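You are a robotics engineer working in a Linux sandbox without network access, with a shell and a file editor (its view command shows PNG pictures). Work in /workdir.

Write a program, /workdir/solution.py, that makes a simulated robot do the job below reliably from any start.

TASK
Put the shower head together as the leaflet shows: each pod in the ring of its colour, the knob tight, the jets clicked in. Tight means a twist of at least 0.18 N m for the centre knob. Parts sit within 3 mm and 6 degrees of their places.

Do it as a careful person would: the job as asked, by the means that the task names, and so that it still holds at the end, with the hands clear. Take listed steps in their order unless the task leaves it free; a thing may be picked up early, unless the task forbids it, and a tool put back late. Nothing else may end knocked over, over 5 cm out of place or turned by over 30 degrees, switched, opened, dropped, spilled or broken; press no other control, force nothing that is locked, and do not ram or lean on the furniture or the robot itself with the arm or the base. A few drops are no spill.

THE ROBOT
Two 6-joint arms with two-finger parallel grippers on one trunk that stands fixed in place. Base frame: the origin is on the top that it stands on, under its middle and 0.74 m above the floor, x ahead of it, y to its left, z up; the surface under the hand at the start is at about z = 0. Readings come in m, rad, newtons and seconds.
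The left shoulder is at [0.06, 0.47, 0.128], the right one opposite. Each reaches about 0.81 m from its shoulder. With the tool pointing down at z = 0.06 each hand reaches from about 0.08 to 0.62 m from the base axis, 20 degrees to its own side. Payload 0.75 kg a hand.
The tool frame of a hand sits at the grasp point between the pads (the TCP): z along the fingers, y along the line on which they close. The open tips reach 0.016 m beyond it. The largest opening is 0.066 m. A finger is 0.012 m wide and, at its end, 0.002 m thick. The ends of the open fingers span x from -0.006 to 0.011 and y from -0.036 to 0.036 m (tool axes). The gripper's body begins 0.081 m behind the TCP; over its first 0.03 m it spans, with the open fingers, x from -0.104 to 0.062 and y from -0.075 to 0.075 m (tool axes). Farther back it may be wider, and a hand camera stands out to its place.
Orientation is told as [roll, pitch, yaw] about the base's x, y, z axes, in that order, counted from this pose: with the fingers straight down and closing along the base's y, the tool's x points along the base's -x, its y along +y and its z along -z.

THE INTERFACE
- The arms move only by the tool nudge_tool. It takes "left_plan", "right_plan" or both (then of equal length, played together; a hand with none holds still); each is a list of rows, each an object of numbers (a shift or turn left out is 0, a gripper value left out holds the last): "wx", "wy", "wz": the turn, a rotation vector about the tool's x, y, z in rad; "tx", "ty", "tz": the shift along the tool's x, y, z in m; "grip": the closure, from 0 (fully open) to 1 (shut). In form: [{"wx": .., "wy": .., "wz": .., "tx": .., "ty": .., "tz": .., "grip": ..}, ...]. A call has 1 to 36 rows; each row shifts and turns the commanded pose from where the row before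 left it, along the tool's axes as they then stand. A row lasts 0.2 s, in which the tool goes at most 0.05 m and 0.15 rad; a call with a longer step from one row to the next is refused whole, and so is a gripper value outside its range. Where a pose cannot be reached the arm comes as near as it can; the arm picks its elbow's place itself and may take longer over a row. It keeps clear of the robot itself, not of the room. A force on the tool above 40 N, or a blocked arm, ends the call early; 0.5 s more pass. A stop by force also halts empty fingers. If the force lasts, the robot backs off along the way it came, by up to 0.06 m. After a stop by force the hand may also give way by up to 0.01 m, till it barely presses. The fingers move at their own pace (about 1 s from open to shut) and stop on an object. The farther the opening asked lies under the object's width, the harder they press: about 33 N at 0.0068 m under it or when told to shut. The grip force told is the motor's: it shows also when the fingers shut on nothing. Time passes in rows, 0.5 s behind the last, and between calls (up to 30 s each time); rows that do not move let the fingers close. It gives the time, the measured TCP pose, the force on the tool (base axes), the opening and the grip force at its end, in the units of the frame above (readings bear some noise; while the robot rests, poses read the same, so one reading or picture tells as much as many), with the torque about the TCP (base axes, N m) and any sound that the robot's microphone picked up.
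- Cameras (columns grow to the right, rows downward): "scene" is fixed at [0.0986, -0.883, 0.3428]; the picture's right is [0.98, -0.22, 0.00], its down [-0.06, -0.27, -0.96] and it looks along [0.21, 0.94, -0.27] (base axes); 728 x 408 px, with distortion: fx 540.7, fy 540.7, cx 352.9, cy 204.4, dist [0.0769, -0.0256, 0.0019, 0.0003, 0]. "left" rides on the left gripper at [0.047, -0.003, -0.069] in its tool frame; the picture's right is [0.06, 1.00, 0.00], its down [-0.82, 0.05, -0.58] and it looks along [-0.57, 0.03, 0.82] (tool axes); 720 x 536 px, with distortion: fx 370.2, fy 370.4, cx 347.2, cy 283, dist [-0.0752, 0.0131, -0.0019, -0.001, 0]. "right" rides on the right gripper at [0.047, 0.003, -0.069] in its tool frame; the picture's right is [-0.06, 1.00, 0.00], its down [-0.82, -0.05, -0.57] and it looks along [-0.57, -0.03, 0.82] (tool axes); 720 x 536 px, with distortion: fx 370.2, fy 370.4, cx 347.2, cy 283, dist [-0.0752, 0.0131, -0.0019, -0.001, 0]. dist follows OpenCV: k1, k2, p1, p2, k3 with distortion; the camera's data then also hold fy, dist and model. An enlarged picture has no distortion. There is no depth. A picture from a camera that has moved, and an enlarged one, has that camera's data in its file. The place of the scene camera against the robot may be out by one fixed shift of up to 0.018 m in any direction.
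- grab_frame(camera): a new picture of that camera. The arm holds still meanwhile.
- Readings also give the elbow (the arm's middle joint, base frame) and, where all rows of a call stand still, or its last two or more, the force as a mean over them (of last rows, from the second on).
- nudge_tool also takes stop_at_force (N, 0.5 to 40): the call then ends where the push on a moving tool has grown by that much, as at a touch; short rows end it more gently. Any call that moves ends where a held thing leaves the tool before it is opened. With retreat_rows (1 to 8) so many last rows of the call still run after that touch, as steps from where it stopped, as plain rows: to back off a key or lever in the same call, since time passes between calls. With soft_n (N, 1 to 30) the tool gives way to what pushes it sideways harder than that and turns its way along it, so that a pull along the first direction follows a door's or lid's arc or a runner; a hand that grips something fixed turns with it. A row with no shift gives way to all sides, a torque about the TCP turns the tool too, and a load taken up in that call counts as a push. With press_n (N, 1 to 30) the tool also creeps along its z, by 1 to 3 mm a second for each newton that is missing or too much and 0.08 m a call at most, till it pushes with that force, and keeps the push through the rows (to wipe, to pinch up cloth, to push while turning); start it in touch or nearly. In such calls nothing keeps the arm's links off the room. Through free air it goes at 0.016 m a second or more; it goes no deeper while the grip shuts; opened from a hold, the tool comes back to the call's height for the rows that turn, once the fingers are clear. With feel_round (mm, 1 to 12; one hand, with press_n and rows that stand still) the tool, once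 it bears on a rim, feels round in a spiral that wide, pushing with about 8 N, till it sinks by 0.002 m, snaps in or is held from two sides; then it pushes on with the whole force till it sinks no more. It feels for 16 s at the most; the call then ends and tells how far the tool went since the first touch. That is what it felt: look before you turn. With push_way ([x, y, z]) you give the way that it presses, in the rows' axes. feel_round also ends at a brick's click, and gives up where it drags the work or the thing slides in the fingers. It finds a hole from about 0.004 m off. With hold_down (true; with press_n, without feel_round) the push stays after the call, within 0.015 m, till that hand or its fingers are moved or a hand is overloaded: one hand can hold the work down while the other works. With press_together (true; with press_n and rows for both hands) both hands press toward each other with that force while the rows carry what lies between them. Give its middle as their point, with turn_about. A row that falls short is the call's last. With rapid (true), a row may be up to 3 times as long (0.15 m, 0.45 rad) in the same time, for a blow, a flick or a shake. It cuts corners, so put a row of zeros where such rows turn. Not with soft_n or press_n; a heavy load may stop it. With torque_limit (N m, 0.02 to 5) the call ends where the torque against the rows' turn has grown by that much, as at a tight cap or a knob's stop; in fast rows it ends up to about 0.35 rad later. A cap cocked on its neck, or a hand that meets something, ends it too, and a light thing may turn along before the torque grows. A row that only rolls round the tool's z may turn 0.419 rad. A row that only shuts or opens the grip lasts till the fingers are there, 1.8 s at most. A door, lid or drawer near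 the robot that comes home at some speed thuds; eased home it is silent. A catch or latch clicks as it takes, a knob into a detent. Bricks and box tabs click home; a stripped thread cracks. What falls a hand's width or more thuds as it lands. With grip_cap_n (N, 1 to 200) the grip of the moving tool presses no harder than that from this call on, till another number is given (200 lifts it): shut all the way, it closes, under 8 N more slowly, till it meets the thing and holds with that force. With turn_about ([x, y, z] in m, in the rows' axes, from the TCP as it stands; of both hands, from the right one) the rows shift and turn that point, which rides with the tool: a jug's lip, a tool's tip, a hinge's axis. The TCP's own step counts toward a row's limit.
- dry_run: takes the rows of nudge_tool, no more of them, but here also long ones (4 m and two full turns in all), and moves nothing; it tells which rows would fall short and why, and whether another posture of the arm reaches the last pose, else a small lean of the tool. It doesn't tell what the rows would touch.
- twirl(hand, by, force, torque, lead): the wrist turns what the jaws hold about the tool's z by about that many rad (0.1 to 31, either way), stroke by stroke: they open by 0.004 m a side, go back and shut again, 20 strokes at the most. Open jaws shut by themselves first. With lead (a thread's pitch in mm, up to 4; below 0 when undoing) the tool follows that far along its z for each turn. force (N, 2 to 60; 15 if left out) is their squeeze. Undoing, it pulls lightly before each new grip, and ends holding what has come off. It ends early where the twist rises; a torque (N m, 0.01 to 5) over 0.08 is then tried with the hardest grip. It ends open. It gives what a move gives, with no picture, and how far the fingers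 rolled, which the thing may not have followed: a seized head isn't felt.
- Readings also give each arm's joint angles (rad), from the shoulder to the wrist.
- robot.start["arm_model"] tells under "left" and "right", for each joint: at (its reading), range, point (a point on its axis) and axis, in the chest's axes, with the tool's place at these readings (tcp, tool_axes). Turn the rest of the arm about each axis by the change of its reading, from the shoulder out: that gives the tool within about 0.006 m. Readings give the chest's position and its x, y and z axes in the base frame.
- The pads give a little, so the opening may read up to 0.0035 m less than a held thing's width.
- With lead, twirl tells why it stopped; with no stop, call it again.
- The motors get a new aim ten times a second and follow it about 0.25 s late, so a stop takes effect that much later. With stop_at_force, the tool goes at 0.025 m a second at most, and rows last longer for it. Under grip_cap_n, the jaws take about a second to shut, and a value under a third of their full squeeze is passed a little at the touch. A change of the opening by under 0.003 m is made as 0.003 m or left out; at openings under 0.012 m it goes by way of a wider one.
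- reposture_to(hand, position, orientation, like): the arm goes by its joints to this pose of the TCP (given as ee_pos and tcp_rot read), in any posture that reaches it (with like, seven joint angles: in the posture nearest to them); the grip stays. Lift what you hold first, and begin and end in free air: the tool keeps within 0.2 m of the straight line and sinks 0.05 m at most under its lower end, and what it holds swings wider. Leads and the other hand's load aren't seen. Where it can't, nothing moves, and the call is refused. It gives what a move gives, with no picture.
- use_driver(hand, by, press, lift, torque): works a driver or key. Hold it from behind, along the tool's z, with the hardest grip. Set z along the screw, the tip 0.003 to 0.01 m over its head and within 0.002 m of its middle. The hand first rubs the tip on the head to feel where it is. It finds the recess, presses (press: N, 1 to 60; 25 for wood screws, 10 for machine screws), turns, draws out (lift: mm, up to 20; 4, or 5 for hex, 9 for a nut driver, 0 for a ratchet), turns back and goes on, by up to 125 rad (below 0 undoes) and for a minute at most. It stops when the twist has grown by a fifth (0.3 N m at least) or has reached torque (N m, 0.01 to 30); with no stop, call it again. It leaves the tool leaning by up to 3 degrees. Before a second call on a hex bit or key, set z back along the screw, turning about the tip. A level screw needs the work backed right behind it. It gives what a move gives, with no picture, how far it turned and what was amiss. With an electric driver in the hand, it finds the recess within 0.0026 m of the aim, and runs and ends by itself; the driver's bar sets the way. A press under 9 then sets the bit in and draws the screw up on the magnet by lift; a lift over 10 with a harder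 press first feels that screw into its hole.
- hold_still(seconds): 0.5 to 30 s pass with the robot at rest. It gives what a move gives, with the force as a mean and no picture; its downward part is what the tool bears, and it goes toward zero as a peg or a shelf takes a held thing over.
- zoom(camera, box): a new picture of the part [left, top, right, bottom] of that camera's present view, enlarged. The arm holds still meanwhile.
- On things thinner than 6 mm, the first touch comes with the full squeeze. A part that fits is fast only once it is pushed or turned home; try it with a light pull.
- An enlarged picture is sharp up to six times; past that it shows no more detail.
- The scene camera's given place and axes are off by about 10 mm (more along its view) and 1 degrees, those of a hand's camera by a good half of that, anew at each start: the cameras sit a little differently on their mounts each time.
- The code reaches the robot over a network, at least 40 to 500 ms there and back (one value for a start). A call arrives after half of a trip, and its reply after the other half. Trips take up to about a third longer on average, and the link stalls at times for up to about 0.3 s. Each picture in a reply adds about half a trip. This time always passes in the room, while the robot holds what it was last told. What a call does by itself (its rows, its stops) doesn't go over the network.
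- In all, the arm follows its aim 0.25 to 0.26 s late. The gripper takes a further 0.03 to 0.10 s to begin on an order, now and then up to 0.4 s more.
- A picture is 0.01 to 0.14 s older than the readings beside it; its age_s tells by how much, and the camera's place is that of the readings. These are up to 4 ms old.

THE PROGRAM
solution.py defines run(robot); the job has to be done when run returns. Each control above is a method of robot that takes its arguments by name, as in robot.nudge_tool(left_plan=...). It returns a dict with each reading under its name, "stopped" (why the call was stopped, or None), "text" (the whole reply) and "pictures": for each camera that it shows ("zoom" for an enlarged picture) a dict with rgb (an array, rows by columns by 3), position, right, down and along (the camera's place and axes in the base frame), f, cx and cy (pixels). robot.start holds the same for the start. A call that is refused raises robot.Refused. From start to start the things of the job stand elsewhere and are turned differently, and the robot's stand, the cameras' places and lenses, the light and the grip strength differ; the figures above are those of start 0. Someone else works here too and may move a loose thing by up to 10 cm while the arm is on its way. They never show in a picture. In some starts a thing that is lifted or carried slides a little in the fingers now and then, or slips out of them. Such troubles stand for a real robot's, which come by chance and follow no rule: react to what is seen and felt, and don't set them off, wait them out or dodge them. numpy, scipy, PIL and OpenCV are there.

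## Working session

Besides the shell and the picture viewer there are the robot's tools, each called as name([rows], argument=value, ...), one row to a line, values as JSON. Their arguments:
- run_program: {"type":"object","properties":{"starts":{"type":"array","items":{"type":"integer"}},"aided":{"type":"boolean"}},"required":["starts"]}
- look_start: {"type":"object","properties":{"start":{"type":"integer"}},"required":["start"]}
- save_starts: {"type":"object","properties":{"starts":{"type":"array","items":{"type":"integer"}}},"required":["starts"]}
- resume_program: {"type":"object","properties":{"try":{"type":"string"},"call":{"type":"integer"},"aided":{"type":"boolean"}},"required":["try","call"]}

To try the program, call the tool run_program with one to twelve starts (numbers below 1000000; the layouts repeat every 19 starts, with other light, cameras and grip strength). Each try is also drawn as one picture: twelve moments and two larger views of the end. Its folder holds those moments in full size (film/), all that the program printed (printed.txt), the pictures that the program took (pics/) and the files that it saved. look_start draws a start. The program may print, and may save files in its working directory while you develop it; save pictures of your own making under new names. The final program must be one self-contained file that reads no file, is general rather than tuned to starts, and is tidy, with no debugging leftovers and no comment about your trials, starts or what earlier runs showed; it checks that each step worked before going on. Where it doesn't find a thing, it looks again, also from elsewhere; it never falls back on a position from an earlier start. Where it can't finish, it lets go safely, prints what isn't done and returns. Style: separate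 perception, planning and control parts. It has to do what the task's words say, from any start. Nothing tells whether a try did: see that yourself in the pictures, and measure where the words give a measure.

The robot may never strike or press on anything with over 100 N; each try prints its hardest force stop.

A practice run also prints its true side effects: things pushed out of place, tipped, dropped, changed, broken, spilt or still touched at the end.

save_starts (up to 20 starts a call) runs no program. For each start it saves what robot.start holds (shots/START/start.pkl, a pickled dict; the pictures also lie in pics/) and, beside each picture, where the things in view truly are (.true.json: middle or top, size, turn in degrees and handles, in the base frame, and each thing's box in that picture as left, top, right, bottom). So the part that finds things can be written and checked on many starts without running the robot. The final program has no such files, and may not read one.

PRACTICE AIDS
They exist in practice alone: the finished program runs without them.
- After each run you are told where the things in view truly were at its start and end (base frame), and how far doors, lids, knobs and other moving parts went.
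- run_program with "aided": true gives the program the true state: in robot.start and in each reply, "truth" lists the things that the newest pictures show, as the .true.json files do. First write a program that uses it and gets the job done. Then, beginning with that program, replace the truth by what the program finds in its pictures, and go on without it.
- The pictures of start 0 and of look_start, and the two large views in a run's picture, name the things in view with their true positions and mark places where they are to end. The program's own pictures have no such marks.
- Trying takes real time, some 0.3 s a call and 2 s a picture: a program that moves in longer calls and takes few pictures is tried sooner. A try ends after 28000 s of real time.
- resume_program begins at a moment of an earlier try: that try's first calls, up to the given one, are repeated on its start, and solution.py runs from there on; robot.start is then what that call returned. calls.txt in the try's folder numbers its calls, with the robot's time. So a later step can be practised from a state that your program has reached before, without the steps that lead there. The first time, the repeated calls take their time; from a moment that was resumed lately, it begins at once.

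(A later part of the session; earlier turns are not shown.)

```bash
cd /workdir; cat src/i_job.py
```

```text
# =============================================================================
# The job: getting to know the bench
# =============================================================================

FITTER, HELPER = "right", "left"
SURVEY_LANES = {"right": (-0.06, -0.22, -0.38), "left": (0.04, 0.17, 0.31)}
SURVEY_STOPS = ((0.22, -0.1), (0.29, 0.0), (0.33, 0.3))
PARKED = {"right": pose((0.3, -0.42, 0.2), FINGERS_DOWN), "left": pose((0.3, 0.42, 0.2), FINGERS_DOWN)}


class Lost(Setback):
    """A part is not to be found."""


class Bench:
    """The two arms, and what they have seen of the things before them.

    `wanted` counts the parts of each kind that are still to be fitted, and `stock` lists where they are
    thought to lie, the likeliest first.
    """

    def __init__(self, robot):
        self.arms = {side: Arm(robot, side) for side in (HELPER, FITTER)}
        self.linkages = {side: arm.linkage for side, arm in self.arms.items()}
        self.parked = set()
        self.board, self.bowl, self.doubt, self.rings = None, None, 0.0, {}
        self.wanted = {kind: 1 for kind in (FLOW_LIMITER, MINERAL_POD, CARBON_POD, CLAY_POD, CHANNEL, MASSAGE_ROTOR, SPRAY, CENTRE_KNOB)}
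        self.wanted[JET_NOZZLE] = 4
        self.stock, self.fitted = {}, []
        self.surveys = 0

    @property
    def work(self):
        """The shower head as far as it is built, and the fixtures round it."""
        return Scene(self.board, self.bowl, self.fitted, self.doubt)

    @property
    def hub(self):
        return carry(self.bowl.frame, UP * 48 * MM)

    @property
    def covers(self):
        return [self.bowl, *self.fitted]

    @property
    def scene(self):
        return self.work.having(*(body for kind, bodies in self.stock.items() for body in bodies[:self.wanted[kind]]))

    def travel(self, arm, tool, gap=None, rest=3):
        """Take one hand to a pose by a free way, the other being parked first."""
        for other in self.arms.values():
            if other is not arm:
                self.park(other)
        self.parked.discard(arm.side)
        self.move(arm, tool, gap, rest)

    def move(self, arm, tool, gap=None, rest=3):
        if not arm.aim_known:
            arm.fix_aim()
        corners = [np.clip(arm.linkage.joints(tool), Linkage.LOW, Linkage.HIGH)]
        try:
            if self.bowl:
                carried = [hand_points(arm.gap), surface_points(arm.held) if arm.held else hand_points(arm.gap if gap is None else gap)]
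                corners = plan_route(arm.linkage, self.scene, arm.joints, corners[0], np.vstack(carried))
            arm.follow(corners, gap=gap, rest=rest)
        except Setback:
            arm.rise(LIFT)
            raise

    def park(self, arm):
        if arm.side not in self.parked:
            self.move(arm, PARKED[arm.side], rest=0)
            self.parked.add(arm.side)

    def view_from(self, arm, spot, point, radius, rest=4):
        self.travel(arm, spot.tool, WIDE_OPEN, rest=rest)
        return arm.look(point, radius)

    def survey(self):
        """Pictures of the whole table; each time from slightly other places."""
        views, aside = [], (0, 0.04, -0.04)[self.surveys % 3]
        self.surveys += 1
        for arm in self.arms.values():
            for k, y in enumerate(SURVEY_LANES[arm.side]):
                for x, lean in SURVEY_STOPS[::1 - 2 * (k % 2)]:
                    self.travel(arm, pose((x, y + aside, 0.2), tool_axes(-6 * aside, lean)), WIDE_OPEN)
                    views.append(arm.look())
        return views

    def sight(self, arm, shape, near, count, distances, leans):
        """Views of a plate or the bowl from many postures, each with the pose that it alone shows."""
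        sightings = []
        for spot in varied_viewpoints(viewpoints(arm.calibration, self.scene, near, distances, leans), count):
            view = self.view_from(arm, spot, near, 0.07, rest=7)
            sightings.append(Sighting(shape, view, near, 0.04))
        log("sight", arm.side, np.array([s.body.score for s in sightings]), len(in_accord(sightings)))  #DBG
        sightings = in_accord(sightings)
        if len(sightings) < 0.65 * count:
            raise Setback("the pictures for the calibration do not agree")
        return sightings

    def calibrate(self, views):
        """Learn each arm's errors on the plate nearer to it and on the bowl, and with that where the bowl stands."""
        places = {kind.shape: first_sight(kind, views) for kind in (BODY, SPRAY, CHANNEL)}
        plates = [(shape, place) for shape, place in places.items() if place is not None and shape is not BOWL]
        if not plates or places[BOWL] is None:
            raise Setback("the bowl or the plates are not to be seen")
        self.assume_bowl(pose((*places[BOWL][:2], BOARD_TOP)), 0.03)
        sightings = []
        for side, count, distances, leans in ((FITTER, 6, (0.16, 0.2), (-0.2, 0, 0.2, 0.4)), (HELPER, 4, (0.2, 0.24), (0.2, 0.4, 0.6))):
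            arm = self.arms[side]
            shape, place = min(plates, key=lambda plate: apart(plate[1], arm.linkage.shoulder))
            own = self.sight(arm, shape, place, 8, (0.17, 0.23), (-0.3, 0, 0.3))
            adjust(own)
            if side == FITTER:
                self.refind_bowl([view for view in views if view.calibration is arm.calibration])
            sightings += own + self.sight(arm, BOWL, self.bowl.middle, count, distances, leans)
            bodies, misfits = adjust(sightings)
            self.assume_bowl(bodies[BOWL].frame, 0.015)
            log("adjust", misfits / MM, self.bowl.frame[:3, 3] / MM, tilt(self.bowl.frame) / DEG, heading(self.bowl.frame[:3, 0]) / DEG, "\n  ", arm.calibration.errors / np.r_[[DEG] * 6, [MM] * 3, [DEG] * 3])  #DBG
            if misfits.max() > 1.2 * MM:
                raise Setback("the calibration does not fit its pictures")
        self.doubt = 0.0
        self.rings = ring_centres(self.bowl, [sighting.view for sighting in sightings if sighting.shape is BOWL])

    def assume_bowl(self, frame, doubt):
        self.board, self.bowl, self.doubt = frame, Body(BOWL, frame), doubt

    def refind_bowl(self, views):
        for view in views:
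            view.update()
        self.assume_bowl(pose((*rough_fit(BODY, views, self.bowl.middle, 0.045).middle[:2], BOARD_TOP)), 0.015)

    def take_stock(self, views):
        for view in views:
            view.update()
            self.work.blot_out(view)
        self.stock = take_stock({kind: count for kind, count in self.wanted.items() if count}, views, self.work.footing)
        log_stock(self)  #DBG

    def get_bearings(self):
        for attempts_left in (2, 1, 0):
            try:
                views = self.survey()
                self.calibrate(views)
                return self.take_stock(views)
            except Setback as trouble:
                log("SETBACK bearings", trouble)  #DBG
                if not attempts_left:
                    raise

    def close_ups(self, arm, point, scene, body=None, leans=(0.05, 0.25, 0.45, 0.65)):
        """Viewpoints for a close look at a point, each with the share of a body that is hidden from there."""
        choices = (viewpoints(arm.calibration, scene, point, (0.17,), leans)
                   or viewpoints(arm.calibration, scene, point, (0.22, 0.27), leans))
        for spot in choices if body else ():
            spot.hidden = self.work.hidden_share(body, spot.eye)
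        return choices

    def add_view(self, arm, views, choices, body, facing=np.zeros(3)):
        spot = next_viewpoint(choices, arm.joints, [unit(body.middle - view.eye) for view in views], facing)
        views.append(self.view_from(arm, spot, body.middle, body.shape.girth + 0.022))

    def credible(self, kind, body, views):
        """Whether a fit shows a loose part of this kind."""
        return (body.score > 0.43 and conviction(kind, body, views) > 0.36 and self.work.footing(body) > 0.5
                and all(np.linalg.norm(body.middle - other.middle) > 8 * MM for other in self.fitted if other.shape is body.shape))

    def nearer_arm(self, body):
        return min(self.arms.values(), key=lambda arm: apart(arm.linkage.shoulder, body.middle) - 0.15 * (arm.side == FITTER))

    def inspect(self, arm, kind, guess):
        """The part at a place where one is guessed to lie, as close views show it; None if it is not there."""
        choices, views = self.close_ups(arm, guess.middle, self.scene.without(guess), guess), []
        if not choices:
            return None
        for _ in range(3 if len(kind.shape.key) else 2):
            self.add_view(arm, views, choices, guess)
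        body = fit_anyhow(kind.shape, views, guess.middle, 0.016, kind.tilts, self.covers)
        if 20 * DEG < tilt(body.frame) < 160 * DEG and body.score > 0.35:
            self.add_view(arm, views, choices, body, facing=body.axis)
            body = fit_anyhow(kind.shape, views, body.middle, 0.005, kind.tilts, self.covers)
        log_fit("inspect " + arm.side, kind, body, colour_match(kind, body, views), "bear %.1f" % (self.work.clearance(surface_points(body)) / MM))  #DBG
        return body if self.credible(kind, body, views) else None

    def search_bowl(self, kind):
        """Put a part that lies in the bowl, or on what is fitted in it, first in the stock."""
        arm, views = self.arms[FITTER], []
        choices = self.close_ups(arm, self.hub, self.scene, leans=(-0.25, 0, 0.25))
        for _ in range(3):
            self.add_view(arm, views, choices, self.bowl)
        guesses = [self.work.let_fall(Body(kind.shape, self.bowl.frame @ pose((*spot, 0.08)))) for spot in [(0, 0), *circle(0.03, 8)]]
        fits = [fit_anyhow(kind.shape, views, guess.middle, 0.014, kind.tilts, self.covers) for guess in guesses]
        fits = [body for body in fits if self.credible(kind, body, views)]
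        log("search bowl", [(round(body.score, 2), body.middle / MM) for body in fits])  #DBG
        self.stock[kind][:0] = sorted(fits, key=lambda body: -body.score)[:1]

    def search_table(self, kind):
        self.take_stock(self.survey())

    def find(self, kind):
        """A part of this kind that is not yet fitted, and the arm that saw it.

        It is put first in the stock.  A missing one is searched for.
        """
        searches = [self.search_table, self.search_bowl, self.search_table, self.search_table]
        while searches or self.stock[kind]:
            if searches and len(self.stock[kind]) < self.wanted[kind]:
                searches.pop(0)(kind)
                continue
            arm = self.nearer_arm(self.stock[kind][0])
            body = self.inspect(arm, kind, self.stock[kind][0])
            if body:
                self.stock[kind] = [body, *self.stock[kind][1:self.wanted[kind]]]
                return body, arm
            del self.stock[kind][0]
        raise Lost("it is nowhere to be seen")

    def note_fitted(self, kind, seat, seen):
        """Once the spray plate hides the bowl, all else is placed by where that plate is seen."""
        del self.stock[kind][0]
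        self.wanted[kind] -= 1
        self.fitted.append(seat)
        if kind is SPRAY:
            self.shift_work(seen.frame @ inverse(seat.frame))

    def shift_work(self, move):
        for part in self.covers:
            part.frame = move @ part.frame

    def look_over_work(self, body):
        """Two views of the bowl that show a body in it.  The bowl is not fixed, so they also tell anew where it stands."""
        arm, views = self.arms[FITTER], []
        choices = self.close_ups(arm, self.hub, self.scene, body)
        for _ in range(2):
            self.add_view(arm, views, choices, self.bowl)
        mark = next((part for part in self.fitted if part.shape is SPRAY_PLATE), self.bowl)
        self.shift_work(align_on(mark, views, [part for part in (*self.fitted, body) if part is not mark]))
        return views


# =============================================================================
# The job: handling the parts
# =============================================================================

PINCH = np.array([PAD_MIDDLE, 0, 13 * MM])
ROCKING = ((2.5 * MM, 1.5 * DEG), (3.5 * MM, 2.5 * DEG), (4.5 * MM, 3.5 * DEG))


def centred(held):
    """A held part as the pads will have set it: between them, and square to them."""
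    axis = held.axis * (0, 1, 0) if abs(held.axis[1]) > 0.7 else held.axis * (1, 0, 1)
    axes = turn(np.cross(held.axis, unit(axis))) @ held.frame[:3, :3]
    return body_at(held.shape, held.middle * (1, 0, 1), axes)


class Handler:
    """Takes one part with one arm, and sets it down somewhere."""

    def __init__(self, bench, kind, errand):
        self.bench, self.kind, self.errand = bench, kind, errand
        self.arm, self.part = bench.arms[errand.side], bench.stock[kind][0]
        self.headroom = max(LIFT, bench.scene.rise_from_bowl(self.part))

    def holding(self):
        return self.arm.held is not None and -5 * MM < self.arm.gap - self.errand.width < 2 * MM

    def pick_up(self):
        bench, arm, part, errand = self.bench, self.arm, self.part, self.errand
        bench.travel(arm, shifted(errand.grasp, UP * self.headroom), errand.opening)
        view = arm.look(part.middle, part.shape.girth + 0.01)
        seen = best_shifts([part], [view], shift_grid(4 * MM, 0.2 * MM), 0.3 * MM, ALL_EDGES, bench.covers)[0]
        closer = refine(seen, [view], (0.7, 0.5, 0.3), ALL_EDGES, bench.covers)
        log("  hover", "%.2f %.2f" % (seen.score, agreement(closer, [view], ALL_EDGES, bench.covers)), (seen.middle - part.middle) / MM, (closer.middle - seen.middle) / MM)  #DBG
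        if seen.score < 0.3 and (agreement(closer, [view], ALL_EDGES, bench.covers) < 0.5 or apart(closer.middle, seen.middle) > 2 * MM):
            raise Setback("it is no longer where it was")
        arm.close_in(shifted(errand.grasp, seen.middle - part.middle), PINCH)
        arm.set_gap(0)
        arm.held = centred(Body(part.shape, inverse(arm.tool) @ seen.frame))
        del bench.stock[self.kind][0]
        log("  gap %.1f %.1f" % (arm.gap / MM, errand.width / MM), arm.reading("gripper_force"), arm.miss(errand.grasp, PINCH) / MM)  #DBG
        if not self.holding():
            raise Setback("the fingers missed it")
        arm.rise(self.headroom)

    def look_in_hand(self):
        """See anew how the part sits in the fingers; returns how far it has moved in them."""
        arm, before = self.arm, self.arm.held
        if not self.holding():
            raise Setback("it slipped out of the fingers")
        seen = fit_in_hand(before, arm.look(carry(arm.tool, before.middle), before.shape.girth + 0.012))
        log("  in hand %.2f" % seen.score, before.middle / MM, "->", seen.middle / MM, "axis", before.axis / DEG, "->", seen.axis / DEG)  #DBG
        if seen.score > (0.5 if np.linalg.norm(seen.middle - before.middle) < 0.7 * MM else 0.62):
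            arm.held = seen
        return np.linalg.norm(arm.held.frame[:3, 3] - before.frame[:3, 3])

    def bring_over(self, place):
        """Bring the part to a stop just over a place's gate.  Returns the pose at which to let it go."""
        arm, release = self.arm, None
        for _ in range(6):
            nearest = None if release is None else place.release_pose(release, arm.held)
            if nearest is None or np.linalg.norm(turn_vector(nearest[:3, :3] @ release[:3, :3].T)) > 4 * DEG:
                release = plan_release(arm.linkage, self.bench.scene, arm.tool, arm.held, self.errand.width, place)
                self.bench.travel(arm, shifted(release, UP * place.approach))
                self.look_in_hand()
                continue
            release = nearest
            arm.line_up(shifted(release, UP * (place.gate + 4 * MM)), arm.held.frame[:3, 3], place.tolerance)
            if self.look_in_hand() < place.tolerance:
                return release
        raise Setback("it does not sit still in the fingers")

    def lower(self, release, place):
        """Let the part down into its place, rocking it where it catches.  Returns whether it got there."""
        arm, foot = self.arm, self.arm.held.frame[:3, 3]
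        rockings = list(ROCKING) if place.gate else []

        def height():
            return arm.miss(release, foot)[2]

        while height() > place.slack or not place.gate and height() > MM:
            before = height()
            arm.sink(min(8 * MM, before + 1.5 * MM))
            log("   sunk", arm.miss(release, foot) / MM, arm.reading("force"))  #DBG
            if place.slack < height() < before - 4 * MM:
                continue
            arm.push(foot, 5 if place.gate else 1)
            caught = height()
            log("   pushed", arm.miss(release, foot) / MM, arm.reading("force"))  #DBG
            while rockings and height() > max(place.slack, caught - 1.5 * MM):
                arm.rock(foot, 3, *rockings.pop(0))
                log("   rocked", arm.miss(release, foot) / MM, arm.reading("force"))  #DBG
            if height() < place.slack or height() > min(caught, before - 2.5 * MM) - 1.5 * MM:
                break
            arm.catch_up(foot)
        return height() < place.slack

    def set_down(self, place):
        for _ in range(3):
            release = self.bring_over(place)
            if self.lower(release, place):
                return self.let_go(place.approach)
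            self.arm.glide(shifted(release, UP * place.approach))
            self.look_in_hand()
        raise Setback("it would not go down")

    def let_go(self, lift):
        """Open the fingers and lift them clear; the part goes back on the stock."""
        arm = self.arm
        arm.relax()
        if arm.held:
            self.bench.stock[self.kind].insert(0, self.bench.work.let_fall(Body(arm.held.shape, arm.tool @ arm.held.frame)))
            arm.held = None
        arm.set_gap(max(self.errand.width + LETTING_GO, arm.gap))
        arm.rise(lift)

    def back_out(self):
        """After a setback: get clear, and put what is still held back where it lay."""
        arm, grasp = self.arm, self.errand.grasp
        if self.holding():
            arm.rise(max(10 * MM, self.bench.scene.rise_from_bowl(Body(arm.held.shape, arm.tool @ arm.held.frame))))
            self.bench.travel(arm, shifted(grasp, UP * self.headroom))
            arm.come_down(shifted(grasp, UP * 8 * MM))
            arm.sink(max(arm.miss(grasp, PINCH)[2], MM))
        self.let_go(self.headroom)


# =============================================================================
# The job: making seated parts fast
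# =============================================================================

STROKE = 5.2
MOST_STROKES = 16
SNUG_TWIST = 0.08
TIGHT_TWIST = 0.32  # the 0.18 N m asked for, the wrist's own friction, and a margin
PRESS_FORCES = (6, 10, 14, 18, 22, 26, 30)


def spin_down(arm):
    """Turn the held knob through one stroke.  Returns whether it came down on its seat."""
    with suppress(Stopped):
        arm.roll(STROKE, 0.25, torque_limit=SNUG_TWIST)
        return False
    return True


def wrench(arm):
    """Turn the held knob on in small steps.  Returns whether it came to resist with the full twist."""
    twists = [0.0]
    for _ in range(24):
        arm.roll(0.05, rest=4)
        twists.append(arm.reading("moment")[2])
        if np.mean(twists[-2:]) > TIGHT_TWIST:
            log("   wrench", twists)  #DBG
            return True
    log("   wrench failed", twists)  #DBG
    return False


def tighten(bench, seat, knob):
    """Screw the knob down, stroke by stroke, till the wrist meets the twist that it needs."""
    arm, width, snug = bench.arms[FITTER], 2 * KNOB.radius, False
    grasp = plan_turning_grasp(arm.linkage, seat, -STROKE / 2)
    first_grasp, middle = shifted(grasp, UP * (knob.middle - seat.middle)[2] / 2), shifted(grasp, -UP * 3 * MM)
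    bench.travel(arm, shifted(first_grasp, UP * LIFT), width + 2 * LETTING_GO)
    try:
        arm.close_in(first_grasp, PINCH)
        for _ in range(MOST_STROKES):
            arm.set_gap(0)
            if abs(arm.gap - width) > 3.5 * MM:
                raise Setback("the fingers missed the knob")
            arm.float_about(middle)
            log("   stroke", arm.miss(grasp, PINCH) / MM, arm.reading("force"), "gap %.1f" % (arm.gap / MM))  #DBG
            if snug and wrench(arm):
                return True
            snug = not snug and spin_down(arm)
            log("      end", arm.miss(grasp, PINCH) / MM, arm.reading("force"), arm.reading("moment"), "roll %.2f" % arm.joints[5])  #DBG
            if snug:
                arm.float_about(middle)
            arm.set_gap(width + LETTING_GO)
            arm.roll(-STROKE / 2 - arm.joints[5])
            middle = shifted(middle, -0.5 * arm.miss(shifted(grasp, -UP * MM), PINCH))
        raise Setback("the knob does not come tight")
    finally:
        arm.set_gap(width + LETTING_GO)
        arm.rise(LIFT)


def click_in(bench, seat, jet):
    """Press on a jet with the shut fingertips, harder and harder.  Returns whether it was heard to snap in."""
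    arm = bench.arms[FITTER]
    if arm.heard("snap"):
        return True
    tool, tip = plan_press(arm.linkage, bench.scene.without(bench.stock[JET_NOZZLE][0]), seat)
    bench.travel(arm, shifted(tool, UP * LIFT), 0.0)
    arm.line_up(shifted(tool, UP * 6 * MM), tip, MM)
    with suppress(Stopped):
        arm.sink(arm.miss(tool, tip)[2])
        for force in PRESS_FORCES:
            arm.push(tip, force)
            log("   press", force, arm.miss(tool, tip) / MM, arm.reading("force"), "slant %.0f" % (180 - tilt(tool) / DEG))  #DBG
            if arm.heard("snap"):
                break
    arm.relax()
    arm.rise(LIFT)
    return arm.heard("snap")


# =============================================================================
# The job: the leaflet's steps
# =============================================================================

@dataclass(frozen=True)
class Step:
    """A part, its seat, and how it is made fast.  Heights are in the bowl's frame, in mm; see Place for their meaning."""

    kind: Kind
    height: float
    gate: float
    approach: float
    slack: float = 1.7
    proud: float = 2.0
    centre: tuple = (0, 0)
    fasten: object = None

    def seat(self, bowl):
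        shape = self.kind.shape
        return Place(Body(shape, bowl.frame @ pose((*self.centre, self.height * MM))), (self.approach - self.height) * MM,
                     (self.gate - self.height) * MM, self.slack * MM, self.proud * MM, 0.75 * MM, keyed=len(shape.key) > 0)


def leaflet_steps(rings):
    return [*(Step(kind, 6, gate=12, approach=47, slack=4, centre=tuple(centre)) for kind, centre in rings.items()),
            Step(CHANNEL, 22, gate=52, approach=76),
            Step(MASSAGE_ROTOR, 26, gate=38, approach=76),
            Step(SPRAY, 39, gate=52, approach=76),
            Step(CENTRE_KNOB, 53, gate=64, approach=76, slack=8, proud=8, fasten=tighten),
            *(Step(JET_NOZZLE, 39, gate=43, approach=62, slack=2.6, proud=2.8, centre=tuple(centre), fasten=click_in)
              for centre in circle(JET_CIRCLE, 4, 0.5))]


class Fitter:
    """Carries out the steps."""

    ATTEMPTS = 14

    def __init__(self, bench):
        self.bench, self.handler = bench, None

    def check_seat(self, step):
        """The part of a step as pictures show it in its seat, and how far it stands above it."""
        bench = self.bench
        views = bench.look_over_work(step.seat(bench.bowl).body)
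        seat = step.seat(bench.bowl)
        shifts = shift_grid(1.2 * MM, 0.3 * MM, np.arange(0, seat.proud + MM, 0.5 * MM))
        guess = best_shifts([seat.body], views, shifts, 0.3 * MM, ALL_EDGES if seat.keyed else OUTLINE, bench.covers)[0]
        body = finish_fit(guess, views, bench.covers, key_known=True)
        log_fit("seat check", step.kind, body, colour_match(step.kind, body, views))  #DBG
        log("   off seat", carry(inverse(seat.body.frame), body.frame[:3, 3]) / MM, "%.2f" % (tilt(inverse(seat.body.frame) @ body.frame) / DEG))  #DBG
        if not (body.score > 0.38 and conviction(step.kind, body, views) > 0.3 and seat.holds(body)):
            raise Setback("it is not seen in its seat")
        return body, (body.middle - seat.body.middle)[2]

    def run_errand(self, step, directly, relays):
        """Take the step's part one move toward its seat.  Returns whether it is thought to be there.

        The arm that is to take the part looks at it for itself, since the two arms do not see quite alike.
        """
        def plan_for(part):
            return plan_errand(bench.linkages, FITTER, bench.scene.without(part), part, seat if directly else None, relays)

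        bench = self.bench
        bench.arms[FITTER].sounds.clear()
        (part, seen_by), seat = bench.find(step.kind), step.seat(bench.bowl)
        if seat.holds(part):
            return True
        errand = plan_for(part)
        if errand.side != seen_by.side:
            part = bench.stock[step.kind][0] = bench.inspect(bench.arms[errand.side], step.kind, part) or part
            errand = plan_for(part)
        log_errand(errand, part, seat)  #DBG
        self.handler = Handler(bench, step.kind, errand)
        self.handler.pick_up()
        self.handler.set_down(errand.place)
        self.handler = None
        return errand.place is seat

    def finish(self, step):
        """Check a part that is thought to be in its seat, and make it fast."""
        bench = self.bench
        body, _ = self.check_seat(step)
        if step.fasten:
            checkpoint(bench, bench.arms[FITTER].robot, "fasten")  #DBG
            felt = step.fasten(bench, step.seat(bench.bowl).body, body)
            body, proud = self.check_seat(step)
            if proud > (1.4 * MM if felt else 0.75 * MM):
                raise Setback("it is not fast")
        bench.note_fitted(step.kind, step.seat(bench.bowl).body, body)

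    def clear_up(self):
        if self.handler:
            self.handler.back_out()
            self.handler = None

    def fit(self, step):
        """Carry out a step.  After two setbacks in a row the part is first set down elsewhere."""
        setbacks = relays = 0
        for attempts_left in reversed(range(self.ATTEMPTS)):
            try:
                self.clear_up()
                if self.run_errand(step, setbacks < 2, relays):
                    return self.finish(step)
                setbacks, relays = 0, relays + 1
            except Setback as trouble:
                log("SETBACK", trouble)  #DBG
                setbacks += 1
                if isinstance(trouble, Lost) or not attempts_left:
                    raise
        raise Setback("it could not be brought to its seat")

    def withdraw(self):
        """Put down what is held, and take both hands clear."""
        for _ in range(3):
            with suppress(Setback):
                self.clear_up()
                for arm in self.bench.arms.values():
                    self.bench.park(arm)


def run(robot):
    bench = Bench(robot)
    fitter = Fitter(bench)
    try:
        if not bench.stock:  #DBG
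            bench.get_bearings()  #DEDENT
        for step in leaflet_steps(bench.rings):
            checkpoint(bench, robot, step.kind.name)  #DBG
            fitter.fit(step)
        print("The shower head is put together.")
    except (Setback, robot.Refused) as trouble:
        missing = ", ".join(f"{count} x {kind.name}" for kind, count in bench.wanted.items() if count)
        print(f"Given up, since {trouble}.  Not fitted: {missing}.")
    finally:
        fitter.withdraw()
```

```bash
cd /workdir; cat src/g_plan.py src/h_arm.py
```

```text
# =============================================================================
# Planning: paths and viewpoints
# =============================================================================

WIDE_OPEN = 66 * MM
SIGHT_LINE = unit(np.array([-0.27, 0, 1]))


def leeway(scene, points):
    return scene.clearance(points) - scene.trespass(points)


def plan_route(linkage, scene, start, goal, carried):
    """Corners of a path in joint angles, along which the `carried` points (tool frame) keep clear."""
    def room(joints):
        return leeway(scene, carry(linkage.forward(joints), carried))

    def tightest(corners, enough):
        least = np.inf
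        for a, b in zip(corners, corners[1:]):
            count = int(np.abs((b - a) * (35, 35, 25, 15, 15, 8)).sum()) + 2
            for joints in np.linspace(a, b, count):
                least = min(least, room(joints))
                if least < enough:
                    return least
        return least

    wanted = min(12 * MM, room(start) - MM, room(goal) - MM)
    best, best_room = None, -np.inf
    for rise, draw_in in sorted(product((0, 0.05, 0.1, 0.17, 0.26, 0.4), (0, 0.3, 0.7)), key=lambda way: way[0] + way[1] / 2):
        detour = np.array([0, -rise - draw_in / 2, draw_in, 0, rise - draw_in / 2, 0])
        corners = [start, *np.clip([start + detour, goal + detour], Linkage.LOW, Linkage.HIGH), goal] if detour.any() else [start, goal]
        least = min(tightest(corners, best_room), tightest(corners[1:-1], best_room) - 0.5 * (12 * MM - wanted))
        if least > best_room:
            best, best_room = corners, least
        if least >= wanted:
            break
    if best_room < min(wanted, 0) - 3 * MM - scene.doubt / 2:
        raise Setback("no free way for the hand")
    return best[1:]


@dataclass
class Viewpoint:
    tool: np.ndarray
    joints: np.ndarray
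    eye: np.ndarray
    ray: np.ndarray
    hidden: float = 0.0


def viewpoints(calibration, scene, point, distances, leans):
    """Free poses of the open hand from which its camera sees a point."""
    linkage, camera, hand = calibration.linkage, calibration.mount[:3, 3], hand_points(WIDE_OPEN)
    found = []
    for distance, lean, swing in product(distances, leans, np.arange(-150, 151, 15) * DEG):
        axes = tool_axes(linkage.bearing(point) + swing, lean)
        tool = pose(point - axes @ (camera + SIGHT_LINE * distance), axes)
        joints = linkage.joints(tool)
        if linkage.allows(joints) and joints[2] > 0.3 and scene.in_plain_view(point, carry(tool, camera)):
            points = carry(tool, hand)
            if scene.clearance(points) > 15 * MM - scene.doubt / 2 and not scene.trespass(points):
                found.append(Viewpoint(tool, joints, carry(tool, camera), axes @ SIGHT_LINE))
    return found


def varied_viewpoints(choices, count):
    """Viewpoints whose postures differ as much as can be, in an order that spares the wrist."""
    chosen = sorted(choices, key=lambda spot: abs(spot.joints[5]))[:1]
    while 0 < len(chosen) < min(count, len(choices)):
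        chosen.append(max(choices, key=lambda spot: min(np.linalg.norm((spot.joints - other.joints) * (2, 2, 1, 2, 1, 0.6))
                                                        for other in chosen)))
    return sorted(chosen, key=lambda spot: spot.joints[5])


def next_viewpoint(choices, joints, rays_so_far, facing=np.zeros(3)):
    """A steep, clear, easy viewpoint near the present posture that looks another way, and if asked against `facing`."""
    def cost(spot):
        nearest = min((np.arccos(np.clip(spot.ray @ ray, -1, 1)) for ray in rays_so_far), default=np.pi)
        return (np.linalg.norm(spot.joints - joints) + 3 * (1 + spot.tool[2, 2]) + 20 * spot.hidden + 5 * max(0.7 - spot.joints[2], 0)
                + 30 * max(35 * DEG - nearest, 0) / max(len(rays_so_far), 1) ** 2 + 15 * spot.ray @ facing)
    if not choices:
        raise Setback("no place to look from")
    return min(choices, key=cost)


# =============================================================================
# Planning: taking a part and setting it down
# =============================================================================

FINGER_END = 16 * MM
PAD_MIDDLE = 3 * MM
SPOTS_ON_PAD = PAD_MIDDLE + np.array([0, -2.2, 2.2]) * MM
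LETTING_GO = 7 * MM
AMPLE_ROOM = 3 * MM
LIFT = 25 * MM
DEPTHS = np.array([4.5, 2.5]) * MM
SEATING_LEANS = np.array([0, -10, 10, -20, 20]) * DEG
RIGHTING_LEANS = np.array([-40, 40, -50, 50]) * DEG
ANY_LEANS = np.r_[RIGHTING_LEANS, np.array([0, -15, 15, -30, 30, -90, 90, -130, 130, -140, 140]) * DEG]


@dataclass
class Hold:
    """A way to hold a part, as the tool's poses in the part's frame: one for each turn about its axis."""

    tools: list
    width: float
    cost: float


def holds_on(shape, leans, spots_on_pad=SPOTS_ON_PAD):
    """Holds across a part's round side, the tool leaning from its axis by each of `leans`.

    Those in which the hand's camera sees the part end on cost more, as its tilt is then hard to tell.
    """
    radius, upper, lower = shape.grip
    spins = np.arange(0, 2 * np.pi - 0.01, shape.period if shape is ROTOR else 15 * DEG)
    holds = []
    for lean, depth, off_axis in product(leans, DEPTHS, spots_on_pad):
        pinch = UP * (upper + (lower - upper) * abs(lean) / np.pi)
        axes = tool_axes(0, lean)
        tool = pose(pinch - axes @ (off_axis, 0, FINGER_END - depth), axes)
        end_on = abs(lean - 28 * DEG) < 13 * DEG
        cost = min(abs(lean), 60 * DEG) / (20 * DEG) + (DEPTHS[0] - depth + abs(off_axis - PAD_MIDDLE)) / (2 * MM) + 1.5 * end_on
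        holds.append(Hold([pose(axes=turn(UP * spin)) @ tool for spin in spins], 2 * radius, cost))
    return holds


def holds_by_the_ends(shape):
    """Holds on the two flat faces of a small part that lies on its side."""
    sideways = [pose(axes=turn(X_AXIS * side * np.pi / 2)) @ pose((-PAD_MIDDLE, 0, DEPTHS[0] - FINGER_END)) for side in (-1, 1)]
    return [Hold([pose(shape.middle, turn(UP * spin)) @ tool for spin in np.arange(0, 360, 15) * DEG], shape.height, 4)
            for tool in sideways if shape.girth < shape.height]


def levelled(body):
    """The same body turned about its axis till its y axis is level, where its turn does not matter."""
    if body.shape.girth > body.shape.height or not DEG < tilt(body.frame) < 179 * DEG:
        return body
    level = unit(np.cross(UP, body.axis))
    return Body(body.shape, pose(body.frame[:3, 3], np.c_[np.cross(level, body.axis), level, body.axis]), body.score)


@dataclass
class Place:
    """Where a part is to go.

    It comes straight down from `approach` above it, has to be centred within `tolerance` at `gate` above it,
    may be let go up to `slack` above it, and may stay up to `proud` above it.
    """

    body: Body
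    approach: float = LIFT
    gate: float = 0.0
    slack: float = 4 * MM
    proud: float = 4 * MM
    tolerance: float = 1.5 * MM
    worth: float = 0.0
    keyed: bool = False

    def holds(self, body):
        """Whether a body sits here."""
        local = inverse(self.body.frame) @ body.frame
        return (np.hypot(*local[:2, 3]) < 2 * MM and -2 * MM < local[2, 3] < self.proud
                and tilt(local) < np.clip(1.5 * MM / body.shape.girth, 2 * DEG, 6 * DEG))

    def release_pose(self, tool, held):
        """The pose nearest to `tool` at which the held part is in this place."""
        axes, goal = (tool @ held.frame)[:3, :3], self.body.frame[:3, :3]
        axes = goal if self.keyed else goal @ axes_along(goal.T @ axes[:, 2]).T @ goal.T @ axes
        return pose(self.body.frame[:3, 3], axes) @ inverse(held.frame)


def merit(linkage, scene, tool, hand, approach, least):
    """How good a pose is for the hand to be let down into; -inf if it has less than `least` room."""
    slant = np.pi - tilt(tool)
    if slant > 56 * DEG:
        return -np.inf
    joints = linkage.joints(shifted(tool, UP * approach))
    if not (linkage.allows(joints) and linkage.allows(linkage.joints(tool))):
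        return -np.inf
    points, room = carry(tool, hand), AMPLE_ROOM
    for lift in (0, 6 * MM, 14 * MM, LIFT):
        room = min(room, scene.clearance(points + UP * lift))
        if room < least:
            return -np.inf
    strain = 6 * max(0.6 - joints[2], 0) + 40 * max(0.42 - joints[2], 0) + (joints[3] / 1.1) ** 2 + (joints[5] / 2.0) ** 2
    return (1.5 * (room - AMPLE_ROOM) - 0.3 * scene.trespass(points)) / MM - strain - slant / (30 * DEG) - 5 * abs(tool[2, 1])


def merits(linkage, scene, body, hold, margin, least, approach=LIFT):
    """The merit of each turn of a hold on a body, the fingers `margin` wider than the body."""
    hand, scene = hand_points(hold.width + margin), scene.having(body)
    return np.array([merit(linkage, scene, body.frame @ tool, hand, approach, least) for tool in hold.tools])


@dataclass
class Errand:
    """A hand takes a part at `grasp`, from `opening`, and brings it to a place."""

    side: str
    grasp: np.ndarray
    opening: float
    width: float
    place: Place
    merit: float


def best_errand(side, linkage, scene, part, holds, places, least):
    """The best way for one arm to bring a part to one of these places, or None."""
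    best = None
    for hold in sorted(holds, key=lambda hold: hold.cost):
        if not places or best and best.merit > max(place.worth for place in places) - hold.cost - 1:
            break
        wide, narrow = (merits(linkage, scene, part, hold, margin, least) for margin in (2 * LETTING_GO, LETTING_GO))
        taking = np.maximum(wide, narrow - 1.5)
        for place in places if np.isfinite(taking).any() else ():
            leaving = merits(linkage, scene, place.body, hold, LETTING_GO, least, place.approach)
            totals = taking + (leaving if place.keyed else leaving.max()) + place.worth - hold.cost
            k = totals.argmax()
            if totals[k] > (best.merit if best else -np.inf):
                opening = hold.width + LETTING_GO * (2 if wide[k] == taking[k] else 1)
                best = Errand(side, part.frame @ hold.tools[k], opening, hold.width, place, totals[k])
    return best


def free_spots(scene, shape, linkages, near, count=3):
    """Level, free spots in easy reach of these arms, near a point but not at it."""
    def worth(spot):
        room = scene.room_at(spot) - shape.girth if apart(spot, near) > 0.025 else 0
        stretch = sum(max(abs(apart(linkage.shoulder, spot) - 0.42) - 0.08, 0) for linkage in linkages)
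        return -np.inf if room < 4 * MM else min(room - 0.04, 0) / 0.006 - stretch / 0.025 - apart(spot, near) / 0.15

    grid = [scene.floor(np.array([x, y, 0])) for x in np.arange(0.14, 0.45, 0.015) for y in np.arange(-0.33, 0.2, 0.015)]
    spots = []
    for value, spot in sorted(((worth(spot), spot) for spot in grid), key=lambda pair: -pair[0]):
        if np.isfinite(value) and len(spots) < count and all(apart(spot, other) > 0.06 for other, _ in spots):
            spots.append((spot, value))
    return spots


def standing_places(shape, spots):
    return [Place(Body(shape, pose(spot)), worth=worth) for spot, worth in spots]


def lying_places(shape, spots, linkage, scene):
    """Places on its side from which this arm can stand a part up."""
    places = []
    for (spot, worth), way in product(spots[:2], circle(1, 12)):
        body = levelled(body_at(shape, spot + UP * shape.girth, axes_along(np.r_[way, 0])))
        onward = max(merits(linkage, scene, body, hold, LETTING_GO, -MM).max() for hold in holds_on(shape, RIGHTING_LEANS))
        places.append(Place(body, worth=worth + onward))
    return sorted((place for place in places if np.isfinite(place.worth)), key=lambda place: -place.worth)[:14]


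def plan_errand(linkages, fitter, scene, part, seat, relays):
    """The next errand for a part: to its seat (if given) by the `fitter` arm, else to stand free, else to lie free.

    The more `relays` the part has been through, the poorer a way to its seat is accepted.
    """
    shape, part = part.shape, levelled(part)
    seating = holds_on(shape, [0], [0]) if shape is KNOB else holds_on(shape, SEATING_LEANS)
    sides = sorted(linkages, key=lambda side: apart(linkages[side].shoulder, part.middle) - 0.1 * (side == fitter))

    def errands(least):
        yield seat and best_errand(fitter, linkages[fitter], scene, part, seating, [seat], least)
        spots = {side: free_spots(scene, shape, {linkages[side], linkages[fitter]}, part.middle) for side in sides}
        for side in sides:
            yield best_errand(side, linkages[side], scene, part, holds_on(shape, ANY_LEANS), standing_places(shape, spots[side]), least)
        for side in sides if tilt(part.frame) > 45 * DEG else ():
            places = lying_places(shape, spots[side], linkages[fitter], scene)
            yield best_errand(side, linkages[side], scene, part, holds_on(shape, ANY_LEANS) + holds_by_the_ends(shape), places, least)

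    for least, lowest_merit in ((0.5 * MM, -14), (-1 * MM, -25), (-3 * MM, -np.inf)):
        for errand in errands(least):
            if errand and errand.merit > lowest_merit + (4 - 5 * relays if errand.place is seat else errand.place.worth):
                return errand
    raise Setback("no way to take hold of it")


def plan_release(linkage, scene, tool, held, width, place):
    """The best pose of the tool that sets the held part in a place."""
    frame = place.body.frame
    nearest = inverse(frame) @ place.release_pose(tool, held)
    spins = [0] if place.keyed else np.arange(-180, 180, 7.5) * DEG
    hold = Hold([pose(axes=turn(UP * spin)) @ nearest for spin in spins], width, 0)
    totals = merits(linkage, scene, place.body, hold, LETTING_GO, -1.5 * MM, place.approach) - 0.2 * np.abs(spins)
    if not np.isfinite(totals.max()):
        raise Setback("it cannot be set down the way that it is held")
    return frame @ hold.tools[totals.argmax()]


def plan_press(linkage, scene, body):
    """The best pose of the shut hand with its tips on a body's top, and the point of the tips that touches."""
    choices = []
    for lean in SEATING_LEANS:
        tip, axes = np.array([PAD_MIDDLE + 3.5 * MM * np.sign(lean), 0, FINGER_END]), tool_axes(0, lean)
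        tool = pose(UP * body.shape.height - axes @ tip, axes)
        hold = Hold([pose(axes=turn(UP * spin)) @ tool for spin in np.arange(0, 360, 15) * DEG], 0, abs(lean) / (10 * DEG))
        totals = [merit(linkage, scene, body.frame @ tool, hand_points(0), LIFT, 0) - hold.cost for tool in hold.tools]
        choices.append((max(totals), body.frame @ hold.tools[np.argmax(totals)], tip))
    best, tool, tip = max(choices, key=lambda choice: choice[0])
    if not np.isfinite(best):
        raise Setback("no room to press on it")
    return tool, tip


def plan_turning_grasp(linkage, body, roll):
    """The pose of the hand round a standing body, its axis on the body's and its wrist at this roll."""
    joints = linkage.joints(body.frame @ holds_on(body.shape, [0], [0])[0].tools[0])
    return linkage.forward(np.r_[joints[:5], roll])


# =============================================================================
# Control
# =============================================================================

class Stopped(Setback):
    """A move ended early."""


class Arm:
    """One arm with its gripper and camera.  Poses and joints are the true ones, as the calibration has them.

    The joints are springs with friction: each trails its aim whichever way it goes, and sags under the
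    arm's weight, so the aim is set ahead by as much.  `intent` is the pose that the arm was last sent to,
    `held` the part in its fingers, in the tool frame, and `sounds` what was heard during its moves.
    """

    FRICTION = np.array([3.5, 19, 5, 1.5, 4.5, 5.5]) * 1e-3
    STIFFNESS = np.array([90, 180, 250, 40, 100, 15])
    WEIGHT_AT_WRIST = 8.0
    SWAY = np.array([10, 0, 0, -14, 0, 14]) * 1e-3
    RUN_UP = 15 * MM
    TOUCH = 5.0
    NEARLY_STRAIGHT = 0.35
    STILL = {"tx": 0.0}

    def __init__(self, robot, side):
        self.robot, self.side, self.reply = robot, side, robot.start
        self.linkage = Linkage(robot.start["arm_model"][side], np.array(robot.start["chest position"]))
        picture = robot.start["pictures"][side]
        self.size, self.focal, self.centre = np.array(picture["rgb"].shape[1::-1]), picture["f"], (picture["cx"], picture["cy"])
        self.calibration = Calibration(self.linkage, inverse(self.read_pose()) @ given_camera(picture))
        self.held, self.sounds = None, []
        self.forget_aim()

    def reading(self, name):
        return self.reply[f"{self.side}_{name}"]

    def read_pose(self):
        return pose(self.reading("ee_pos"), Rotation.from_euler("xyz", self.reading("tcp_rot")).as_matrix() @ FINGERS_DOWN)

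    @property
    def joints(self):
        return self.linkage.joints(self.read_pose()) + self.calibration.offsets

    @property
    def tool(self):
        return self.linkage.forward(self.joints)

    @property
    def gap(self):
        return self.reading("finger_gap")

    def heard(self, word):
        return any(word in sound for sound in self.sounds)

    def give(self, joints, point, force):
        """How far the joints yield to a weight at a point of the tool."""
        return force * self.linkage.levers(joints, point) / self.STIFFNESS

    def aim_for(self, joints):
        sag = self.give(joints, -UP * self.linkage.hand, self.WEIGHT_AT_WRIST)
        return joints - sag - self.calibration.offsets

    def forget_aim(self):
        """A call that is stopped sets the aim to where the arm then is, which the readings tell only roughly."""
        self.aim, self.aim_known, self.intent = self.linkage.joints(self.read_pose()), False, self.tool

    def fix_aim(self):
        """In free air, set the aim outright, so that it is known."""
        aim = self.aim_for(self.joints)
        tool = self.linkage.forward(aim)
        angles = Rotation.from_matrix(tool[:3, :3] @ FINGERS_DOWN).as_euler("xyz")
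        with suppress(self.robot.Refused):
            self.reply = self.robot.reposture_to(hand=self.side, position=tool[:3, 3].tolist(), orientation=angles.tolist(),
                                                 like=list(self.reading("joint angles")))
            self.aim, self.aim_known = aim, not self.reply["stopped"]

    def play(self, rows, **options):
        """Run rows; raises Stopped if they end early."""
        for first in range(0, len(rows), 36):
            self.reply = self.robot.nudge_tool(**{f"{self.side}_plan": rows[first:first + 36]}, **options)
            self.sounds += re.findall(r"^heard: (.*)", self.reply["text"], re.MULTILINE)
            log_reply(self)  #DBG
            if self.reply["stopped"]:
                self.forget_aim()
                raise Stopped(self.reply["stopped"])
            if "out of reach" in self.reply["text"] or self.aim[2] < self.NEARLY_STRAIGHT:
                self.aim_known = False

    def rows_to(self, aim, stride):
        """Rows that take the aim there, joint by joint."""
        for count in range(1, 100):
            poses = [self.linkage.forward(joints) for joints in np.linspace(self.aim, aim, count + 1)]
            steps = [inverse(before) @ after for before, after in zip(poses, poses[1:])]
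            steps = np.array([np.r_[step[:3, 3], turn_vector(step[:3, :3])] for step in steps])
            if np.linalg.norm(steps[:, :3], axis=1).max() < stride and np.linalg.norm(steps[:, 3:], axis=1).max() < 0.14:
                break
        self.aim = aim
        return [dict(zip(("tx", "ty", "tz", "wx", "wy", "wz"), step.tolist())) for step in steps]

    def rows_through(self, start, corners, stride):
        """Rows that take the arm from these joint angles through those."""
        rows, ahead = [], None
        for corner in corners:
            lead = np.sign(corner - start) * (np.abs(corner - start) > 3e-4) * self.FRICTION
            if ahead is None or (lead != ahead).any():
                rows += self.rows_to(self.aim_for(start) + lead, 0.04)
            rows += self.rows_to(self.aim_for(corner) + lead, stride)
            start, ahead = corner, lead
        self.intent = self.linkage.forward(start)
        return rows

    def follow(self, corners, rest=3, gap=None):
        rows = self.rows_through(self.joints, corners, 0.04)
        if gap is not None:
            rows[0]["grip"] = self.closure(gap)
        self.play(rows + [self.STILL] * rest)

    def glide(self, goal, rest=3):
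        """Go to a pose nearby along a straight line."""
        start, *corners = self.linkage.line(self.tool, goal)
        self.play(self.rows_through(start, corners, 8 * MM) + [self.STILL] * rest)

    def rise(self, height):
        """Go straight up."""
        self.glide(shifted(self.tool, UP * height))

    def sink(self, depth):
        """Go on straight down, slowly."""
        start, *corners = self.linkage.line(self.intent, shifted(self.intent, -UP * depth))
        self.play(self.rows_through(start, corners, 3 * MM) + [self.STILL] * 6)

    def come_down(self, goal):
        """Come straight down to a pose.  Before that, a dying sway frees the joints that then stand still."""
        start, *corners = self.linkage.line(shifted(goal, UP * self.RUN_UP), goal)
        rows = self.rows_through(self.joints, self.linkage.line(self.tool, shifted(goal, UP * self.RUN_UP))[1:], 8 * MM)
        for swing in range(8, -1, -1):
            rows += self.rows_to(self.aim_for(start) + self.SWAY * swing / 8 * (-1) ** swing, 0.04) + [self.STILL]
        self.play(rows + self.rows_through(start, corners, 3 * MM) + [self.STILL] * 7)

    def line_up(self, goal, point, tolerance):
        """Come down to a pose in free air, over again till a point of the tool stops close enough to its place."""
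        self.fix_aim()
        allowance = np.zeros(3)
        for gain in (0.7, 0.5, 0.4, 0.3, 0.3, 0.3, 0.3):
            self.come_down(shifted(goal, allowance))
            log("    line_up", self.miss(goal, point) / MM, "yaw %.2f" % (turn_vector(self.tool[:3, :3] @ goal[:3, :3].T)[2] / DEG), "elbow %.2f" % self.joints[2])  #DBG
            if np.hypot(*self.miss(goal, point)[:2]) < tolerance:
                return
            allowance -= gain * np.clip(self.miss(goal, point), -4 * MM, 4 * MM)
            tolerance *= 1.1

    def close_in(self, goal, point):
        """Come down carefully to a pose at which the fingers stand round or on something."""
        self.line_up(shifted(goal, UP * 13 * MM), point, 1.2 * MM)
        self.sink(self.miss(goal, point)[2] - 3 * MM)
        for too_high in (10 * MM, 5 * MM, 3 * MM):
            height = self.miss(goal, point)[2]
            if height > too_high or height > 4 * MM and self.reading("force")[2] > self.TOUCH:
                log("  met", height / MM, self.reading("force"))  #DBG
                raise Setback("the fingers met something")
            if height > 1.6 * MM:
                self.sink(min(height - MM, 4 * MM))
        log("  closed in", self.miss(goal, point) / MM, self.reading("force"))  #DBG
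        if self.reading("force")[2] > self.TOUCH:
            self.relax()

    def miss(self, goal, point):
        """The way from the place that a point of the tool has in `goal` to where it is."""
        return carry(self.tool, point) - carry(goal, point)

    def pushing_aim(self, joints, point, force):
        lead = self.give(joints, point, force)
        return self.aim_for(joints) + lead + np.clip(self.linkage.levers(joints, point) / 0.1, -1, 1) * self.FRICTION

    def catch_up(self, point):
        """Take the height at which a point of the tool has come to rest for the intended one."""
        self.intent = shifted(self.intent, UP * self.miss(self.intent, point)[2])

    def push(self, point, force):
        """Bear straight down through a point of the tool, with about this force, till the next move."""
        self.catch_up(point)
        self.play(self.rows_to(self.pushing_aim(self.linkage.joints(self.intent), point, force), 5 * MM) + [self.STILL] * 5)

    def rock(self, point, force, radius, twist):
        """Bear down, and go once round a small circle about the intended place, twisting to and fro."""
        self.catch_up(point)
        pivot, rows = carry(self.intent, point), []
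        for shift in [*circle(radius, 10), (radius, 0), (0, 0)]:
            tool = pose(pivot + (*shift, 0), turn(UP * twist * shift[1] / radius)) @ pose(-pivot) @ self.intent
            rows += self.rows_to(self.pushing_aim(self.linkage.joints(tool), point, force), 0.04) + [self.STILL]
        self.play(rows + [self.STILL] * 3)

    def roll(self, angle, step=0.4, rest=2, **options):
        """Turn the hand about its own axis, by at most `step` in a row."""
        count = int(abs(angle) / step) + 1
        self.aim = self.aim + np.eye(6)[5] * angle
        self.intent = self.intent @ pose(axes=turn(UP * angle))
        self.play([{"wz": float(angle / count)}] * count + [self.STILL] * rest, **options)

    def relax(self):
        """Aim where the arm is, so that it pushes nowhere."""
        self.follow([self.joints], rest=1)

    def float_about(self, goal):
        """Aim at a pose nearby, but for the wrist's roll, with no lead: when jolted, the arm settles about there."""
        self.play(self.rows_to(self.aim_for(np.r_[self.linkage.joints(goal)[:5], self.joints[5]]), 5 * MM))

    @staticmethod
    def closure(gap):
        return float(np.clip(1 - gap / WIDE_OPEN, 0, 1))

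    def set_gap(self, gap):
        self.play([{"grip": self.closure(gap)}, self.STILL, self.STILL])

    def look(self, point=None, radius=0.0):
        """A picture of what lies within `radius` of a point, or else of all that the camera sees."""
        middle = half = self.size / 2
        if point is not None:
            local = carry(inverse(self.tool @ self.calibration.mount), point)
            scale = self.focal / max(local[2], 0.02)
            half = half * np.clip(radius * scale / half[1], 1 / 6, 1)
            middle = np.clip(local[:2] * scale + self.centre, half, self.size - half)
        reply = self.robot.zoom(camera=self.side, box=np.r_[middle - half, middle + half].astype(int).tolist())
        saw(reply, self)  #DBG
        return View(reply["pictures"]["zoom"], self.calibration, self.gap)
```

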